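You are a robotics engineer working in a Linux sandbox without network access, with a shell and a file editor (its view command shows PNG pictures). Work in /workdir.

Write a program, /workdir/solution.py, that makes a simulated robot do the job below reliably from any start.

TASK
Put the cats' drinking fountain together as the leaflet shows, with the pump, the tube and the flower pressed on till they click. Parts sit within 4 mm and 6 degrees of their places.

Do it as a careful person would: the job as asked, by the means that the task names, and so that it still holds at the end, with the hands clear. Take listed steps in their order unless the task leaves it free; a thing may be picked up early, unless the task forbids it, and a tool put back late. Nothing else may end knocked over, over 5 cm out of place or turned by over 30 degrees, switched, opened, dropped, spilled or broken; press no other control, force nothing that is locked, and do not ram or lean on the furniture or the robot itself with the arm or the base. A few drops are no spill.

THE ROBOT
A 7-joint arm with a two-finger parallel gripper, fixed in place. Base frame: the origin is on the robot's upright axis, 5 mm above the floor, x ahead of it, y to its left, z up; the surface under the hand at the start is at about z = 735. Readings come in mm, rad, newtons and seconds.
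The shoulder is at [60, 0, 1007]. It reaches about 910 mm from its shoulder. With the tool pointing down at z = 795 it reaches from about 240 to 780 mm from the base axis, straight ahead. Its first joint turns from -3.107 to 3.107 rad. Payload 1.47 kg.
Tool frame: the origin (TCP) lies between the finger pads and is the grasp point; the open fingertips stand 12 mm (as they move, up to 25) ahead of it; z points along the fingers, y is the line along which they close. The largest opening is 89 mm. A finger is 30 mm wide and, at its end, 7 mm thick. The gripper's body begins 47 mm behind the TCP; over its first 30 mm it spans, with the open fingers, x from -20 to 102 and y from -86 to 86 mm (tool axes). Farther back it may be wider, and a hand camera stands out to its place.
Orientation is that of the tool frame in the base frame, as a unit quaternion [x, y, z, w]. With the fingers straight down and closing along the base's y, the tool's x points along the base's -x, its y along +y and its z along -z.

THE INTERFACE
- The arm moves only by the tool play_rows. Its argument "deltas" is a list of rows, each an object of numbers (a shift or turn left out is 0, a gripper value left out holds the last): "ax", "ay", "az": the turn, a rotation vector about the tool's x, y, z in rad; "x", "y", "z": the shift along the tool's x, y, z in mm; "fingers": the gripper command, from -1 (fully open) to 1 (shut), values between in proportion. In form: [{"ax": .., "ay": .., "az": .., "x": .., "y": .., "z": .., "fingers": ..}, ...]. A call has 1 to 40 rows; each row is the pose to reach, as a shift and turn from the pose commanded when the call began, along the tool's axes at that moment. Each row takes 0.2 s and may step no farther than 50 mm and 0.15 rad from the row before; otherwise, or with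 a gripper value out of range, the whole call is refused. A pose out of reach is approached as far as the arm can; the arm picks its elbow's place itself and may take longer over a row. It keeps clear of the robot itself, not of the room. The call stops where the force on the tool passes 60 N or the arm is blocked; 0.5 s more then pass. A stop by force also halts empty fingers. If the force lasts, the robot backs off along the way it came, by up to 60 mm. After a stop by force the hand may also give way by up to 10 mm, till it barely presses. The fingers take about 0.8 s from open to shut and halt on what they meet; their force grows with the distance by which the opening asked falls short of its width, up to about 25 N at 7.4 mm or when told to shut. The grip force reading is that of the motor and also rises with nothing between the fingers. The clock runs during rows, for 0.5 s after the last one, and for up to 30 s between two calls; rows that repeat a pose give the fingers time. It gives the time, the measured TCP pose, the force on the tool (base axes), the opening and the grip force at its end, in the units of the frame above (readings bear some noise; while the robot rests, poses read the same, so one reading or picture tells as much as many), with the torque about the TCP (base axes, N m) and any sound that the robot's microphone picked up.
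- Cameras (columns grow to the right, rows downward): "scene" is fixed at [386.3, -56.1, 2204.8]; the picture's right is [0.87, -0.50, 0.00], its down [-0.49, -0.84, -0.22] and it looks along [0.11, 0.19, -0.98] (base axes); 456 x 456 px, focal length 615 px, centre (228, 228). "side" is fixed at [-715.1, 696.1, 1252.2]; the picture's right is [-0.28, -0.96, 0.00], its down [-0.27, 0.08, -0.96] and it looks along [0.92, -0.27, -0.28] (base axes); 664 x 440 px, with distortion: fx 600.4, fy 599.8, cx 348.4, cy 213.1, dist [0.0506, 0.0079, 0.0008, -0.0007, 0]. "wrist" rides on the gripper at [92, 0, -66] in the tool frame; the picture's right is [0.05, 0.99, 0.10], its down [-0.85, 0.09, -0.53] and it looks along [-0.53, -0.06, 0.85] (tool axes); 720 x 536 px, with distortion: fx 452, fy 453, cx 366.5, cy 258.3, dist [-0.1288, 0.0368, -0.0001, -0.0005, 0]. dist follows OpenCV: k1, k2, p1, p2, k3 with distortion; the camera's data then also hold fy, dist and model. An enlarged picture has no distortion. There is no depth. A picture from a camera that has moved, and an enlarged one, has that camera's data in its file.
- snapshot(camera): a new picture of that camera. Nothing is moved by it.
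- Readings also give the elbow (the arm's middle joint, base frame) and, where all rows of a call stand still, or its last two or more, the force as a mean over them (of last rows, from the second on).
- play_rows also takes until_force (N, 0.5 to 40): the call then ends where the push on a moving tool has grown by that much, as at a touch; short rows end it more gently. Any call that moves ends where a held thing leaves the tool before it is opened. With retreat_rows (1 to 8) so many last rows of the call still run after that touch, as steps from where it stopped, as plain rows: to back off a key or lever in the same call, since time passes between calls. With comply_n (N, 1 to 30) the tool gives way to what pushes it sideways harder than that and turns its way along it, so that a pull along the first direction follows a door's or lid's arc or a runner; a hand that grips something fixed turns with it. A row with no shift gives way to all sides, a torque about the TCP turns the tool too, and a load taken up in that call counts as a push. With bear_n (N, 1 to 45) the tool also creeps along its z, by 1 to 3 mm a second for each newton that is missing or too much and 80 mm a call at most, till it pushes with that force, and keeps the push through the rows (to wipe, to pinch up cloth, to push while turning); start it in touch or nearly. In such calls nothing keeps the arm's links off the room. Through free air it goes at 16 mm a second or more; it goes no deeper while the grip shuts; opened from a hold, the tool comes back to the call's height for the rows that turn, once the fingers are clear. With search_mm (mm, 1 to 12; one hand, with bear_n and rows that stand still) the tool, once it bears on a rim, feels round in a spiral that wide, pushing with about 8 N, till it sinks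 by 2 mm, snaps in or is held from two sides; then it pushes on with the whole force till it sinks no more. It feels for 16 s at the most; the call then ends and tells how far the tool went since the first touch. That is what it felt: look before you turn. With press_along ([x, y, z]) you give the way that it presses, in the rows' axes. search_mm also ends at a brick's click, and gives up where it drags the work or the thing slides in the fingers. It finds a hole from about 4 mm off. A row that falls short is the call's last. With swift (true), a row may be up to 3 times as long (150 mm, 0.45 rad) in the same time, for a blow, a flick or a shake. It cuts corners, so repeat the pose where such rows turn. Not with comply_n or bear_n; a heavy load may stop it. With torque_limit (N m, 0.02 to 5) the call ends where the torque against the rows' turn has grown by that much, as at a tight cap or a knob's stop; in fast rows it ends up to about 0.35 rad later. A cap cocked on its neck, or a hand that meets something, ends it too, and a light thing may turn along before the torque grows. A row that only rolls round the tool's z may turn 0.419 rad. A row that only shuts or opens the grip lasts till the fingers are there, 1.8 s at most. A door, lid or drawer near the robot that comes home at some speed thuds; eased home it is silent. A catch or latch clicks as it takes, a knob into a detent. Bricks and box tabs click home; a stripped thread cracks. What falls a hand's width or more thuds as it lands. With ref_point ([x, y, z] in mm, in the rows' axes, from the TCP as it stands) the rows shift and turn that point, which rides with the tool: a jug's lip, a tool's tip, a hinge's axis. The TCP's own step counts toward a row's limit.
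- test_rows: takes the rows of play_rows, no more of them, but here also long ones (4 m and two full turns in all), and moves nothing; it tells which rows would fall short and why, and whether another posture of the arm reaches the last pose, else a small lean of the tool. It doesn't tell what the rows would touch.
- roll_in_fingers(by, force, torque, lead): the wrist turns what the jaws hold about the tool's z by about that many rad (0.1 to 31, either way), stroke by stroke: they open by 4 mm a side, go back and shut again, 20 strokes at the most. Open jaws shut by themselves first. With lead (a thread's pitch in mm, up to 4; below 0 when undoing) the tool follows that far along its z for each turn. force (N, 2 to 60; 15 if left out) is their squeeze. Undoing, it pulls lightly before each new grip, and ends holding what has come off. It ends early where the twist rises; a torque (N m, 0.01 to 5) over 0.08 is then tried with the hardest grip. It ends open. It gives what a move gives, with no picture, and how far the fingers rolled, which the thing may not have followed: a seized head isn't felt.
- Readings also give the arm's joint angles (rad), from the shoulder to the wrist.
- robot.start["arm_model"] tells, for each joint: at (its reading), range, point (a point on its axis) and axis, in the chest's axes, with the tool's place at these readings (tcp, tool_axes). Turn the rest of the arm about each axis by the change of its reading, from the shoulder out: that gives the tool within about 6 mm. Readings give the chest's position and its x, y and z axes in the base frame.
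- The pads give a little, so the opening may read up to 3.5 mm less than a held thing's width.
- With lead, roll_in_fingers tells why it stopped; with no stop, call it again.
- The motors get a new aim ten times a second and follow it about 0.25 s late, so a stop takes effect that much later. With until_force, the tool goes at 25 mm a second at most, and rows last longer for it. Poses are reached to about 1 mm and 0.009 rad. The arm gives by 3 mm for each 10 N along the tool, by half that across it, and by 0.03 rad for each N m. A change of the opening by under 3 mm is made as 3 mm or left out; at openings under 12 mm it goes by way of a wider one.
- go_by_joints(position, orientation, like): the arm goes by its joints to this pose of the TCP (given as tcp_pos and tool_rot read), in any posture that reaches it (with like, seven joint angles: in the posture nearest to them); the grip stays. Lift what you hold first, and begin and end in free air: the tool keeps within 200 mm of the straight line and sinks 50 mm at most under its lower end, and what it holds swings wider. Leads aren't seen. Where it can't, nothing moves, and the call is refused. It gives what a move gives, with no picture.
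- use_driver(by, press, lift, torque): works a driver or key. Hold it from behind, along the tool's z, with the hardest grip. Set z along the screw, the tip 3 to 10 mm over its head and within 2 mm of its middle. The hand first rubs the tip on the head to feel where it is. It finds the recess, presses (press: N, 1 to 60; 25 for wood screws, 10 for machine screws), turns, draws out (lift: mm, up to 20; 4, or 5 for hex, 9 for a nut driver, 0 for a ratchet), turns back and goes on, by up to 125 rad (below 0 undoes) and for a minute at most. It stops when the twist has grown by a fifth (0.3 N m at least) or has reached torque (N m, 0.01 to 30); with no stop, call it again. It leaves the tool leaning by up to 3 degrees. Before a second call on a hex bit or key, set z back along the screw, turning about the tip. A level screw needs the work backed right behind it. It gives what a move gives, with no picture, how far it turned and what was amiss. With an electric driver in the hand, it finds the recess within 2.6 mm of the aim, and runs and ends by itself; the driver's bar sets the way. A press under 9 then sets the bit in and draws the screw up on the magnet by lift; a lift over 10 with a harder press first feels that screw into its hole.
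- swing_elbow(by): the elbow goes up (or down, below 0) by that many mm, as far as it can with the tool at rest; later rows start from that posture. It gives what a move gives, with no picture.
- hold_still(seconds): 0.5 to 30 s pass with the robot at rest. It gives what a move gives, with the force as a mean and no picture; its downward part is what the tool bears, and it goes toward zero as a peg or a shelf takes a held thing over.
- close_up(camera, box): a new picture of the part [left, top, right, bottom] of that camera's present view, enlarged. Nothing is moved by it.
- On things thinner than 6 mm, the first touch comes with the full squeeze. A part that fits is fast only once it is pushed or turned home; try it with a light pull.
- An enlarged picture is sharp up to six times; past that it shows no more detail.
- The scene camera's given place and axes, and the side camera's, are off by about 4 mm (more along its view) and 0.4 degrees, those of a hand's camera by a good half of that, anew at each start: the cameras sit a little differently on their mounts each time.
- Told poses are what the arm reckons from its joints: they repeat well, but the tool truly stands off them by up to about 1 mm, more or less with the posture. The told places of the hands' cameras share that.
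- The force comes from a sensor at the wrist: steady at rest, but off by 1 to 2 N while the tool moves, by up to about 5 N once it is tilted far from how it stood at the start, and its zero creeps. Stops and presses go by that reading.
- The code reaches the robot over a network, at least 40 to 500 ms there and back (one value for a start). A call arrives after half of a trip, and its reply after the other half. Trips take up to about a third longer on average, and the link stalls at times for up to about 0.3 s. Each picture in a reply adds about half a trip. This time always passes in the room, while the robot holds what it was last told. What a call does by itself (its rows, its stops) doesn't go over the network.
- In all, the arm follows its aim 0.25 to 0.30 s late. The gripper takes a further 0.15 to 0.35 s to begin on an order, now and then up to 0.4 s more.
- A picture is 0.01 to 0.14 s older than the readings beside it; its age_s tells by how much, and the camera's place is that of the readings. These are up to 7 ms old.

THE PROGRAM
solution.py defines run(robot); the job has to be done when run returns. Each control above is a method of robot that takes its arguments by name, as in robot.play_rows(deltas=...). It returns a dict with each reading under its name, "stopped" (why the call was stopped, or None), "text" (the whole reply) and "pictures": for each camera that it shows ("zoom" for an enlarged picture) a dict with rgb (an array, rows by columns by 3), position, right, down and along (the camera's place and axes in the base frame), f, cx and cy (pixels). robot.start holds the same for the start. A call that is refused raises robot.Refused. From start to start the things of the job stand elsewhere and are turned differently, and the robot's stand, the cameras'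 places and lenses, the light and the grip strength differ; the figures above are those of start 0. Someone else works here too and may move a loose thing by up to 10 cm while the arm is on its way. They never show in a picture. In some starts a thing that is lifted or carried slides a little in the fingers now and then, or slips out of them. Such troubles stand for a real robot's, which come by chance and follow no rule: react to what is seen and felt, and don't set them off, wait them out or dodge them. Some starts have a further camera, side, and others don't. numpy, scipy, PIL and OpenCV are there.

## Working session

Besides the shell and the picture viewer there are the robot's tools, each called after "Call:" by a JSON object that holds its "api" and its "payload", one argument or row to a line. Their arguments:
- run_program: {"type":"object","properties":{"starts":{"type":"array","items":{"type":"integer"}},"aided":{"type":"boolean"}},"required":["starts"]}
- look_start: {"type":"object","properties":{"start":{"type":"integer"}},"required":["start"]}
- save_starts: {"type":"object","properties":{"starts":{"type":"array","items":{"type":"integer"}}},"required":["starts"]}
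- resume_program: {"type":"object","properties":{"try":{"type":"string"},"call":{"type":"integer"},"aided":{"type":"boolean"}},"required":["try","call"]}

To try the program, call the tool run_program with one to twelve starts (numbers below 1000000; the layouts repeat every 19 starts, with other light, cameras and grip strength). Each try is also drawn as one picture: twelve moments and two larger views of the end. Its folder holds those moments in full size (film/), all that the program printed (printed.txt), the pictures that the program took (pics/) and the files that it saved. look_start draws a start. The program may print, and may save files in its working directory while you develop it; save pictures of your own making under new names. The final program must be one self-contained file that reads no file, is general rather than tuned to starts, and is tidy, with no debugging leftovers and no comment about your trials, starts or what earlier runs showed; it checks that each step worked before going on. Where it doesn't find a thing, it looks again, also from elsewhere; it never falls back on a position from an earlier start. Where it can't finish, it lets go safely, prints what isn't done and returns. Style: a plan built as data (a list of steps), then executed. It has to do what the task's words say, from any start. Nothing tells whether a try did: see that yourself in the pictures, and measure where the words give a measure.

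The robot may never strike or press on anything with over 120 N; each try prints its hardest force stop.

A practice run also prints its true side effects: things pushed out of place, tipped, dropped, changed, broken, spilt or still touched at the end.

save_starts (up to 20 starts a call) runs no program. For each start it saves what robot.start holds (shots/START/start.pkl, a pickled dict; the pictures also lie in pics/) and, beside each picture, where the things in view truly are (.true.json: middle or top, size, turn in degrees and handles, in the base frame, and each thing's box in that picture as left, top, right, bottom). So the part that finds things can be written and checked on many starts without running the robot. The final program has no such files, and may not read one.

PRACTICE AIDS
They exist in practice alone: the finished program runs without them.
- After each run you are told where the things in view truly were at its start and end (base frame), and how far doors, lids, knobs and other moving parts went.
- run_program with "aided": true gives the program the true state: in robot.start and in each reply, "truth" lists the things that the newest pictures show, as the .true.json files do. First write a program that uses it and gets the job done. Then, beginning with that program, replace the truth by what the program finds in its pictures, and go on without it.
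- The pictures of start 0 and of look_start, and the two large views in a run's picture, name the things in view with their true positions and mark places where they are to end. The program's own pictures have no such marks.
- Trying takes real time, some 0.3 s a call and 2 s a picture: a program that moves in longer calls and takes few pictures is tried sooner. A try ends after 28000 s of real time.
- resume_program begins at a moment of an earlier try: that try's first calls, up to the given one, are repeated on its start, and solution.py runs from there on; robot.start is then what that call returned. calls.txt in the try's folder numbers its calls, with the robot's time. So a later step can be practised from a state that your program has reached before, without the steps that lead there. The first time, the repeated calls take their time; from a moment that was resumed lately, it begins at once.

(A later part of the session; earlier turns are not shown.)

Call:
{"api": "run_program", "payload": {
  "starts": [0,1,2,3,6,8,10,15],
  "aided": true
}}

```text
start 0: the program ran to its end; ended at 34 s after 10 calls; force stops 0; side effects: the hand isn't clear of wf bowl; picture: runs/013_start0/film.png
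truly, at the start (base frame, mm): fountain bowl middle [624.0, 315.0, 774.0], turned -70.0 degrees; sponge sleeve middle [376.0, 278.0, 747.0], turned -102.0 degrees; filter basket middle [859.0, 157.0, 749.0], turned 51.0 degrees; charcoal filter middle [278.0, 358.0, 748.0], turned 140.0 degrees; charcoal filter middle [715.0, 26.0, 748.0], turned 122.0 degrees; drinking dish middle [333.0, 564.0, 751.0], turned 24.0 degrees; fountain pump middle [503.0, 499.0, 757.0], turned -42.0 degrees; riser tube middle [554.0, 93.0, 746.0], turned -113.0 degrees; flower spout middle [392.0, 422.0, 748.0], turned 73.0 degrees
truly, at the end (base frame, mm): fountain bowl middle [624.0, 315.0, 774.0], turned -70.0 degrees; sponge sleeve middle [376.0, 278.0, 747.0], turned -102.0 degrees; filter basket middle [859.0, 157.0, 749.0], turned 51.0 degrees; charcoal filter middle [278.0, 358.0, 748.0], turned 140.0 degrees; charcoal filter middle [715.0, 26.0, 748.0], turned 122.0 degrees; drinking dish middle [333.0, 564.0, 751.0], turned 24.0 degrees; fountain pump middle [503.0, 499.0, 757.0], turned -42.0 degrees; riser tube middle [554.0, 93.0, 746.0], turned -113.0 degrees; flower spout middle [392.0, 422.0, 748.0], turned 73.0 degrees; leaflet middle [776.0, 534.0, 863.0], turned -35.0 degrees
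Traceback (most recent call last):
  File "solution.py", line 1399, in run
    try: _run(spy)
         ~~~~^^^^^
  File "solution.py", line 1354, in run
    getattr(fountain, step.action)(*step.arguments)
    ~~~~~~~~~~~~~~~~~~~~~~~~~~~~~~^^^^^^^^^^^^^^^^^
  File "solution.py", line 1203, in measure_bowl
    self.arm.follow(self.arm.arc(self.arm.aim, near))
                    ~~~~~~~~~~~~^^^^^^^^^^^^^^^^^^^^
TypeError: Arm.arc() missing 1 required positional argument: 'step'

END seated 0 heard peak 1 N cpu 6

start 1: the program ran to its end; ended at 26 s after 8 calls; force stops 0; side effects: none; picture: runs/013_start1/film.png
truly, at the start (base frame, mm): fountain bowl middle [546.0, 295.0, 788.0], turned -58.0 degrees; sponge sleeve middle [461.0, 134.0, 759.0], turned 166.0 degrees; filter basket middle [796.0, 78.0, 761.0], turned -45.0 degrees; charcoal filter middle [285.0, 343.0, 760.0], turned 136.0 degrees; charcoal filter middle [659.0, -50.0, 760.0], turned -43.0 degrees; drinking dish middle [366.0, 626.0, 763.0], turned 28.0 degrees; fountain pump middle [564.0, 111.0, 770.0], turned -76.0 degrees; riser tube middle [361.0, 252.0, 758.0], turned 40.0 degrees; flower spout middle [291.0, 496.0, 761.0], turned 46.0 degrees
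truly, at the end (base frame, mm): fountain bowl middle [546.0, 295.0, 788.0], turned -58.0 degrees; sponge sleeve middle [461.0, 134.0, 759.0], turned 166.0 degrees; filter basket middle [796.0, 78.0, 761.0], turned -45.0 degrees; charcoal filter middle [285.0, 343.0, 760.0], turned 136.0 degrees; charcoal filter middle [659.0, -50.0, 760.0], turned -43.0 degrees; drinking dish middle [366.0, 626.0, 763.0], turned 28.0 degrees; fountain pump middle [564.0, 111.0, 770.0], turned -76.0 degrees; riser tube middle [361.0, 252.0, 758.0], turned 40.0 degrees; flower spout middle [291.0, 496.0, 761.0], turned 46.0 degrees; leaflet middle [809.0, 492.0, 889.0], turned -41.0 degrees
Traceback (most recent call last):
  File "solution.py", line 1399, in run
    try: _run(spy)
         ~~~~^^^^^
  File "solution.py", line 1354, in run
    getattr(fountain, step.action)(*step.arguments)
    ~~~~~~~~~~~~~~~~~~~~~~~~~~~~~~^^^^^^^^^^^^^^^^^
  File "solution.py", line 1203, in measure_bowl
    self.arm.follow(self.arm.arc(self.arm.aim, near))
                    ~~~~~~~~~~~~^^^^^^^^^^^^^^^^^^^^
TypeError: Arm.arc() missing 1 required positional argument: 'step'

END seated 0 heard peak 1 N cpu 6

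start 2: the program ran to its end; ended at 32 s after 10 calls; force stops 0; side effects: the hand isn't clear of wf bowl; picture: runs/013_start2/film.png
truly, at the start (base frame, mm): fountain bowl middle [222.0, 624.0, 781.0], turned -5.0 degrees; sponge sleeve middle [426.0, 436.0, 754.0], turned -91.0 degrees; filter basket middle [541.0, 591.0, 756.0], turned 3.0 degrees; charcoal filter middle [-84.0, 463.0, 755.0], turned -30.0 degrees; charcoal filter middle [588.0, 415.0, 755.0], turned -145.0 degrees; drinking dish middle [-119.0, 709.0, 758.0], turned -8.0 degrees; fountain pump middle [87.0, 408.0, 764.0], turned 116.0 degrees; riser tube middle [273.0, 397.0, 753.0], turned 25.0 degrees; flower spout middle [43.0, 598.0, 756.0], turned -22.0 degrees
truly, at the end (base frame, mm): fountain bowl middle [222.0, 624.0, 781.0], turned -5.0 degrees; sponge sleeve middle [426.0, 436.0, 754.0], turned -91.0 degrees; filter basket middle [541.0, 591.0, 756.0], turned 3.0 degrees; charcoal filter middle [-84.0, 463.0, 755.0], turned -30.0 degrees; charcoal filter middle [588.0, 415.0, 755.0], turned -145.0 degrees; drinking dish middle [-119.0, 709.0, 758.0], turned -8.0 degrees; fountain pump middle [87.0, 408.0, 764.0], turned 116.0 degrees; riser tube middle [273.0, 397.0, 753.0], turned 25.0 degrees; flower spout middle [43.0, 598.0, 756.0], turned -22.0 degrees; leaflet middle [257.0, 874.0, 875.0], turned 8.0 degrees
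Traceback (most recent call last):
  File "solution.py", line 1399, in run
    try: _run(spy)
         ~~~~^^^^^
  File "solution.py", line 1354, in run
    getattr(fountain, step.action)(*step.arguments)
    ~~~~~~~~~~~~~~~~~~~~~~~~~~~~~~^^^^^^^^^^^^^^^^^
  File "solution.py", line 1203, in measure_bowl
    self.arm.follow(self.arm.arc(self.arm.aim, near))
                    ~~~~~~~~~~~~^^^^^^^^^^^^^^^^^^^^
TypeError: Arm.arc() missing 1 required positional argument: 'step'

END seated 0 heard peak 3 N cpu 6

start 3: the program ran to its end; ended at 32 s after 9 calls; force stops 0; side effects: the hand isn't clear of wf bowl; picture: runs/013_start3/film.png
truly, at the start (base frame, mm): fountain bowl middle [602.0, 188.0, 768.0], turned -37.0 degrees; sponge sleeve middle [530.0, 50.0, 743.0], turned 16.0 degrees; filter basket middle [443.0, 523.0, 745.0], turned -19.0 degrees; charcoal filter middle [283.0, 394.0, 744.0], turned -51.0 degrees; charcoal filter middle [704.0, -127.0, 744.0], turned -52.0 degrees; drinking dish middle [816.0, 11.0, 747.0], turned 28.0 degrees; fountain pump middle [628.0, -20.0, 753.0], turned 179.0 degrees; riser tube middle [487.0, 311.0, 742.0], turned -62.0 degrees; flower spout middle [625.0, 415.0, 745.0], turned 168.0 degrees
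truly, at the end (base frame, mm): fountain bowl middle [602.0, 188.0, 768.0], turned -37.0 degrees; sponge sleeve middle [530.0, 50.0, 743.0], turned 16.0 degrees; filter basket middle [443.0, 523.0, 745.0], turned -19.0 degrees; charcoal filter middle [283.0, 394.0, 744.0], turned -51.0 degrees; charcoal filter middle [704.0, -127.0, 744.0], turned -52.0 degrees; drinking dish middle [816.0, 11.0, 747.0], turned 28.0 degrees; fountain pump middle [628.0, -20.0, 753.0], turned 179.0 degrees; riser tube middle [487.0, 311.0, 742.0], turned -62.0 degrees; flower spout middle [625.0, 415.0, 745.0], turned 168.0 degrees; leaflet middle [897.0, 325.0, 863.0], turned -51.0 degrees
Traceback (most recent call last):
  File "solution.py", line 1399, in run
    try: _run(spy)
         ~~~~^^^^^
  File "solution.py", line 1354, in run
    getattr(fountain, step.action)(*step.arguments)
    ~~~~~~~~~~~~~~~~~~~~~~~~~~~~~~^^^^^^^^^^^^^^^^^
  File "solution.py", line 1203, in measure_bowl
    self.arm.follow(self.arm.arc(self.arm.aim, near))
                    ~~~~~~~~~~~~^^^^^^^^^^^^^^^^^^^^
TypeError: Arm.arc() missing 1 required positional argument: 'step'

END seated 0 heard peak 2 N cpu 6

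start 6: the program ran to its end; ended at 29 s after 10 calls; force stops 0; side effects: none; picture: runs/013_start6/film.png
truly, at the start (base frame, mm): fountain bowl middle [564.0, 184.0, 790.0], turned -63.0 degrees; sponge sleeve middle [489.0, 25.0, 761.0], turned 154.0 degrees; filter basket middle [412.0, 548.0, 763.0], turned 109.0 degrees; charcoal filter middle [185.0, 379.0, 762.0], turned -67.0 degrees; charcoal filter middle [611.0, -150.0, 762.0], turned -43.0 degrees; drinking dish middle [767.0, 15.0, 765.0], turned 29.0 degrees; fountain pump middle [346.0, 280.0, 771.0], turned 65.0 degrees; riser tube middle [297.0, 187.0, 759.0], turned -147.0 degrees; flower spout middle [346.0, 127.0, 762.0], turned 69.0 degrees
truly, at the end (base frame, mm): fountain bowl middle [564.0, 184.0, 790.0], turned -63.0 degrees; sponge sleeve middle [489.0, 25.0, 761.0], turned 154.0 degrees; filter basket middle [412.0, 548.0, 763.0], turned 109.0 degrees; charcoal filter middle [185.0, 379.0, 762.0], turned -67.0 degrees; charcoal filter middle [611.0, -150.0, 762.0], turned -43.0 degrees; drinking dish middle [767.0, 15.0, 765.0], turned 29.0 degrees; fountain pump middle [346.0, 280.0, 771.0], turned 65.0 degrees; riser tube middle [297.0, 187.0, 759.0], turned -147.0 degrees; flower spout middle [346.0, 127.0, 762.0], turned 69.0 degrees; leaflet middle [839.0, 312.0, 880.0], turned -56.0 degrees
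Traceback (most recent call last):
  File "solution.py", line 1399, in run
    try: _run(spy)
         ~~~~^^^^^
  File "solution.py", line 1354, in run
    getattr(fountain, step.action)(*step.arguments)
    ~~~~~~~~~~~~~~~~~~~~~~~~~~~~~~^^^^^^^^^^^^^^^^^
  File "solution.py", line 1203, in measure_bowl
    self.arm.follow(self.arm.arc(self.arm.aim, near))
                    ~~~~~~~~~~~~^^^^^^^^^^^^^^^^^^^^
TypeError: Arm.arc() missing 1 required positional argument: 'step'

END seated 0 heard peak 0 N cpu 6

start 8: the program ran to its end; ended at 33 s after 10 calls; force stops 0; side effects: the hand isn't clear of wf bowl; picture: runs/013_start8/film.png
truly, at the start (base frame, mm): fountain bowl middle [685.0, 301.0, 784.0], turned -32.0 degrees; sponge sleeve middle [527.0, 490.0, 758.0], turned -23.0 degrees; filter basket middle [427.0, 570.0, 760.0], turned 32.0 degrees; charcoal filter middle [405.0, 327.0, 759.0], turned -55.0 degrees; charcoal filter middle [759.0, -50.0, 759.0], turned -57.0 degrees; drinking dish middle [931.0, 52.0, 762.0], turned -50.0 degrees; fountain pump middle [631.0, 499.0, 768.0], turned 26.0 degrees; riser tube middle [663.0, 90.0, 757.0], turned -15.0 degrees; flower spout middle [538.0, 187.0, 760.0], turned 78.0 degrees
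truly, at the end (base frame, mm): fountain bowl middle [685.0, 301.0, 784.0], turned -32.0 degrees; sponge sleeve middle [527.0, 490.0, 758.0], turned -23.0 degrees; filter basket middle [427.0, 570.0, 760.0], turned 32.0 degrees; charcoal filter middle [405.0, 327.0, 759.0], turned -55.0 degrees; charcoal filter middle [759.0, -50.0, 759.0], turned -57.0 degrees; drinking dish middle [931.0, 52.0, 762.0], turned -50.0 degrees; fountain pump middle [631.0, 499.0, 768.0], turned 26.0 degrees; riser tube middle [663.0, 90.0, 757.0], turned -15.0 degrees; flower spout middle [538.0, 187.0, 760.0], turned 78.0 degrees; leaflet middle [891.0, 463.0, 877.0], turned -49.0 degrees
Traceback (most recent call last):
  File "solution.py", line 1399, in run
    try: _run(spy)
         ~~~~^^^^^
  File "solution.py", line 1354, in run
    getattr(fountain, step.action)(*step.arguments)
    ~~~~~~~~~~~~~~~~~~~~~~~~~~~~~~^^^^^^^^^^^^^^^^^
  File "solution.py", line 1203, in measure_bowl
    self.arm.follow(self.arm.arc(self.arm.aim, near))
                    ~~~~~~~~~~~~^^^^^^^^^^^^^^^^^^^^
TypeError: Arm.arc() missing 1 required positional argument: 'step'

END seated 0 heard peak 0 N cpu 6

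start 10: the program ran to its end; ended at 32 s after 9 calls; force stops 0; side effects: none; picture: runs/013_start10/film.png
truly, at the start (base frame, mm): fountain bowl middle [544.0, 265.0, 774.0], turned -35.0 degrees; sponge sleeve middle [517.0, 70.0, 745.0], turned 15.0 degrees; filter basket middle [257.0, 631.0, 747.0], turned -29.0 degrees; charcoal filter middle [176.0, 395.0, 746.0], turned -9.0 degrees; charcoal filter middle [760.0, -26.0, 746.0], turned -55.0 degrees; drinking dish middle [867.0, 206.0, 749.0], turned 160.0 degrees; fountain pump middle [440.0, 162.0, 755.0], turned -160.0 degrees; riser tube middle [347.0, 363.0, 743.0], turned 36.0 degrees; flower spout middle [288.0, 212.0, 746.0], turned -19.0 degrees
truly, at the end (base frame, mm): fountain bowl middle [544.0, 265.0, 774.0], turned -35.0 degrees; sponge sleeve middle [517.0, 70.0, 745.0], turned 15.0 degrees; filter basket middle [257.0, 631.0, 747.0], turned -29.0 degrees; charcoal filter middle [176.0, 395.0, 746.0], turned -9.0 degrees; charcoal filter middle [760.0, -26.0, 746.0], turned -55.0 degrees; drinking dish middle [867.0, 206.0, 749.0], turned 160.0 degrees; fountain pump middle [440.0, 162.0, 755.0], turned -160.0 degrees; riser tube middle [347.0, 363.0, 743.0], turned 36.0 degrees; flower spout middle [288.0, 212.0, 746.0], turned -19.0 degrees; leaflet middle [680.0, 568.0, 870.0], turned -46.0 degrees
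Traceback (most recent call last):
  File "solution.py", line 1399, in run
    try: _run(spy)
         ~~~~^^^^^
  File "solution.py", line 1354, in run
    getattr(fountain, step.action)(*step.arguments)
    ~~~~~~~~~~~~~~~~~~~~~~~~~~~~~~^^^^^^^^^^^^^^^^^
  File "solution.py", line 1203, in measure_bowl
    self.arm.follow(self.arm.arc(self.arm.aim, near))
                    ~~~~~~~~~~~~^^^^^^^^^^^^^^^^^^^^
TypeError: Arm.arc() missing 1 required positional argument: 'step'

END seated 0 heard peak 1 N cpu 6

start 15: the program ran to its end; ended at 33 s after 10 calls; force stops 0; side effects: the hand isn't clear of wf bowl; picture: runs/013_start15/film.png
truly, at the start (base frame, mm): fountain bowl middle [362.0, 567.0, 788.0], turned -41.0 degrees; sponge sleeve middle [144.0, 503.0, 761.0], turned -54.0 degrees; filter basket middle [610.0, 283.0, 763.0], turned -69.0 degrees; charcoal filter middle [4.0, 735.0, 762.0], turned -121.0 degrees; charcoal filter middle [496.0, 148.0, 762.0], turned 160.0 degrees; drinking dish middle [235.0, 816.0, 765.0], turned -37.0 degrees; fountain pump middle [320.0, 362.0, 771.0], turned 30.0 degrees; riser tube middle [282.0, 672.0, 759.0], turned -150.0 degrees; flower spout middle [114.0, 604.0, 762.0], turned -67.0 degrees
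truly, at the end (base frame, mm): fountain bowl middle [362.0, 567.0, 788.0], turned -41.0 degrees; sponge sleeve middle [144.0, 503.0, 761.0], turned -54.0 degrees; filter basket middle [610.0, 283.0, 763.0], turned -69.0 degrees; charcoal filter middle [4.0, 735.0, 762.0], turned -121.0 degrees; charcoal filter middle [496.0, 148.0, 762.0], turned 160.0 degrees; drinking dish middle [235.0, 816.0, 765.0], turned -37.0 degrees; fountain pump middle [320.0, 362.0, 771.0], turned 30.0 degrees; riser tube middle [282.0, 672.0, 759.0], turned -150.0 degrees; flower spout middle [114.0, 604.0, 762.0], turned -67.0 degrees; leaflet middle [627.0, 685.0, 879.0], turned -42.0 degrees
Traceback (most recent call last):
  File "solution.py", line 1399, in run
    try: _run(spy)
         ~~~~^^^^^
  File "solution.py", line 1354, in run
    getattr(fountain, step.action)(*step.arguments)
    ~~~~~~~~~~~~~~~~~~~~~~~~~~~~~~^^^^^^^^^^^^^^^^^
  File "solution.py", line 1203, in measure_bowl
    self.arm.follow(self.arm.arc(self.arm.aim, near))
                    ~~~~~~~~~~~~^^^^^^^^^^^^^^^^^^^^
TypeError: Arm.arc() missing 1 required positional argument: 'step'

END seated 0 heard peak 1 N cpu 6
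```

```bash
cd /workdir && ls && wc -l src/* dev/*.py && cat src/80_job.py
```

```text
dev
pics
runs
shots
solution.py
src
start0
  105 src/10_geometry.py
  178 src/20_shapes.py
   79 src/25_robot.py
  220 src/30_vision.py
   93 src/40_survey.py
   98 src/50_arm.py
  171 src/60_cell.py
  223 src/70_handling.py
  194 src/80_job.py
   94 dev/ba.py
   47 dev/base0.py
   84 dev/base1.py
    5 dev/build.py
   28 dev/col.py
   11 dev/ed.py
   28 dev/lib.py
   31 dev/meas.py
   23 dev/meas2.py
   16 dev/pics.py
   11 dev/sheet.py
   21 dev/t1.py
   24 dev/t2.py
    5 dev/t3.py
   41 dev/tail.py
    5 dev/v1.py
    6 dev/v2.py
    3 dev/v3.py
 1844 total
# ---------------------------------------------------------------------------- the job

# Per kind: the height of its seat over the table, how far above that it is guided well enough
# to be let go, and the part that shows where the seat is.
SEATS = {"pump": (8, 3.6, "bowl"), "sponge": (14, 26, "pump"), "tube": (38, 8, "pump"),
         "basket": (46, 12, None), "filter": (50.6, 5, "basket"), "dish": (72.5, 3.5, None),
         "flower": (111, 7, "tube")}
BOWL_FLOOR = 8.0
FEELING_ROUND = np.vstack([np.zeros((1, 3)), 1.3 * heading(around(6)), 2.6 * heading(around(12))])


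class Fountain(Handler):
    """The steps of the job."""

    def seated(self, kind):
        return [part for part in self.parts if part.kind == kind and part.seated]

    def measure_bowl(self):
        """Finds the table's height by touch, then the parts' size and the hand camera's error."""
        bowl = self.bowl
        self.survey(bowl)
        if bowl.pose is None:
            raise Trouble("the bowl was not found")
        views = [self.view_of(bowl.place, distance=270, lean=0.5)]
        merit = fit_size(views[0], bowl, 35)
        note("bowl", merit, bowl.scale)
        if merit < 0.25:
            raise Trouble("the bowl was not where it seemed to be")
        floor = self.touch_down(apply(bowl.pose, BOWL_FLOOR * bowl.scale * UP), 25)
        self.table = floor - BOWL_FLOOR * bowl.scale
        bowl.pose = touched = shift(*self.on_table(bowl.place))
        fit_size(views[0], bowl, 6)
        for side in (0, -2.0, 2.0):
            near = shift(*bowl.place + 10 * UP) @ pointing_down(azimuth(bowl.place) + side)
            self.arm.follow(self.arm.straight(raised(self.arm.aim, (near - self.arm.aim)[2, 3]), 10))
            self.arm.follow(self.arm.arc(self.arm.aim, near))
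            views.append(self.view())
        views += [self.view_of(bowl.place, side, 250) for side in (2.0, 0, -2.0)]
        error = calibrate(views, bowl)
        note("calibrated", self.table, bowl.scale, error[:3, 3], [support([view], bowl, bowl.pose) for view in views])
        if support(views, bowl, bowl.pose) < 0.5 or level_gap(bowl.pose, touched) > 5:
            raise Trouble("the views of the bowl do not agree")
        self.camera_error, bowl.seated = error, True
        self.rescale()
        scene = self.scene_view()
        self.scene_error = (bowl.pose - best_fit([scene], bowl, [bowl.pose], 35, keep=1)[1])[:3, 3]
        self.spot(self.scene_view(), self.centre, self.parts[1:])
        feet = np.vstack([apply(part.pose, part.hull)[:, :2] for part in self.known()])
        self.worktop = cv2.convexHull(np.float32(feet))

    def seats_for(self, part):
        """The poses in which the part may be seated, each with a cost."""
        height, _, _ = SEATS[part.kind]
        if part.kind == "filter":
            basket = self.seated("basket")[0].pose
            halves = [shift(*self.on_table(basket[:3, 3]) + height * part.scale * UP)
                      @ turn(0, 0, direction(basket[:, 0]) + yaw) for yaw in around(2)]
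            return [(0, half) for half in halves
                    if all(half[:3, 1] @ other.pose[:3, 1] < 0 for other in self.seated("filter"))]
        post = (self.seated("tube") or self.seated("pump") or [self.bowl])[0]
        place = self.on_table(apply(post.pose, 2 * post.middle)) + height * part.scale * UP
        return [(np.sin(yaw) ** 2 * (part.kind == "basket"), shift(*place) @ turn(0, 0, azimuth(place) + yaw))
                for yaw in around(24)]

    def put_in(self, kind):
        part = next(part for part in self.parts if part.kind == kind and not part.seated)
        for _ in range(3):
            self.locate(part)
            cost, grip = self.choose_grip(part, part.pose, self.seats_for(part))
            if grip:
                break
            print("rearranging", kind)
            self.rearrange(part, self.seats_for(part))
        else:
            raise Trouble(f"the {kind} does not lie so that it can be put in")
        note("grip", kind, cost, grip.tool[:3, 3], "lean", np.pi - tilt_of(part.pose @ grip.tool), np.pi - tilt_of(grip.tool))
        heard = self.arm.clicks
        self.take(part, grip)
        seat = self.line_up(part)
        self.lower_into(part, seat)
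        self.let_go()
        part.clicked = self.arm.clicks > heard
        self.inspect(part, seat)

    def line_up(self, part):
        """Checks where the seat is, brings the held part over it and checks that too; gives the seat."""
        for guide in self.seated(SEATS[part.kind][2]):
            seat = self.choose_goal(self.seats_for(part))
            camera_side = direction((seat @ inverse(self.held))[:, 0]) - azimuth(guide.place)
            view = self.view_of(guide.place, camera_side, 190)
            self.watch_load(view)
            quality, pose = best_fit([view], guide, [guide.pose], 2, others=self.known(guide) + [part])
            note("guide", guide.kind, quality, (pose - guide.pose)[:3, 3], rotation_vector(pose @ inverse(guide.pose)))
            if quality < 0.45:
                raise Trouble("the bowl is not where it was")
            guide.pose = pose
        self.travel(self.aloft(self.choose_goal(self.seats_for(part)) @ inverse(self.held)))
        self.watch_load(self.view())
        seat = self.choose_goal(self.seats_for(part))
        self.travel(self.aloft(seat @ inverse(self.held)))
        return seat

    def lower_into(self, part, seat):
        """Lowers the held part, feeling round for the seat if it lands on an edge."""
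        tool = seat @ inverse(self.held)
        for offset in FEELING_ROUND:
            goal = shift(*offset) @ tool
            self.arm.move(raised(goal, (self.arm.aim - goal)[2, 3]))
            touched = self.arm.feel(raised(goal, -4), force=5)
            proud = (self.arm.pose - tool)[2, 3]
            note("lowered", part.kind, offset, touched, (self.arm.pose - tool)[:3, 3], self.arm.force, self.arm.clicks)
            if proud < SEATS[part.kind][1] * part.scale:
                return
            self.arm.move(raised(self.arm.aim, 3))
        raise Trouble(f"the {part.kind} did not sink into its seat")

    def recover(self, trouble):
        """Frees the hand after a step went wrong."""
        if isinstance(trouble, Slipped) and self.load:
            part = self.load
            self.let_go()
            part.pose = None
        elif self.load:
            self.put_down()

    def inspect(self, part, seat):
        """Checks from two sides that the part sits in its seat."""
        views = [self.view_of(apply(seat, part.middle), side, 200 + 0.5 * part.shape.radius) for side in (-1.4, 1.4)]
        quality, part.pose = best_fit(views, part, [raised(part.pose, (seat - part.pose)[2, 3])], 4, SPATIAL, self.known(part))
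        note("inspect", part.kind, quality, (part.pose - seat)[:3, 3], tilt_of(part.pose))
        if quality < 0.4 or difference(part.pose, seat)[0] > 4 or tilt_of(part.pose) > 0.08:
            raise Trouble(f"the {part.kind} does not sit right")
        part.seated = True

    def press_home(self, kind):
        """Presses on the part's top, harder and harder, till it clicks."""
        part = self.seated(kind)[0]
        if part.clicked:
            return
        heard = self.arm.clicks
        top = self.touch_down(apply(part.pose, 2 * part.middle), 6)
        note("top", top - self.table - (SEATS[kind][0] + part.shape.height) * part.scale)
        for _ in range(16):
            if self.arm.clicks > heard or self.arm.force[2] > 46:
                break
            self.arm.play([shift(*self.arm.force * FLAT / 8 - 2.5 * UP) @ self.arm.aim] * 2)
            note("  press", self.arm.force, self.arm.pose[2, 3], self.arm.aim[2, 3])
        self.arm.move(self.aloft(self.arm.aim), step=10)
        if self.arm.clicks == heard:
            raise Trouble(f"the {kind} did not click")
        part.clicked = True
        self.inspect(part, raised(part.pose, -1.5))


@dataclass
class Step:
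    goal: str
    action: str
    arguments: tuple = ()


PLAN = [
    Step("find the parts and measure the bowl", "measure_bowl"),
    Step("set the pump in the bowl", "put_in", ("pump",)),
    Step("press the pump till it clicks", "press_home", ("pump",)),
    Step("slip the sponge over the pump", "put_in", ("sponge",)),
    Step("set the tube on the pump", "put_in", ("tube",)),
    Step("press the tube till it clicks", "press_home", ("tube",)),
    Step("lower the basket over the tube", "put_in", ("basket",)),
    Step("lay the first filter in the basket", "put_in", ("filter",)),
    Step("lay the second filter in the basket", "put_in", ("filter",)),
    Step("lower the dish over the tube", "put_in", ("dish",)),
    Step("set the flower on the tube", "put_in", ("flower",)),
    Step("press the flower till it clicks", "press_home", ("flower",)),
]
ATTEMPTS = 4


def run(robot):
    fountain = Fountain(robot)
    for step in PLAN:
        trouble = None
        for _ in range(ATTEMPTS):
            try:
                if trouble:
                    fountain.recover(trouble)
                getattr(fountain, step.action)(*step.arguments)
                print("done:", step.goal)
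                break
            except Trouble as error:
                trouble = error
                print("trouble:", trouble)
        else:
            return
```

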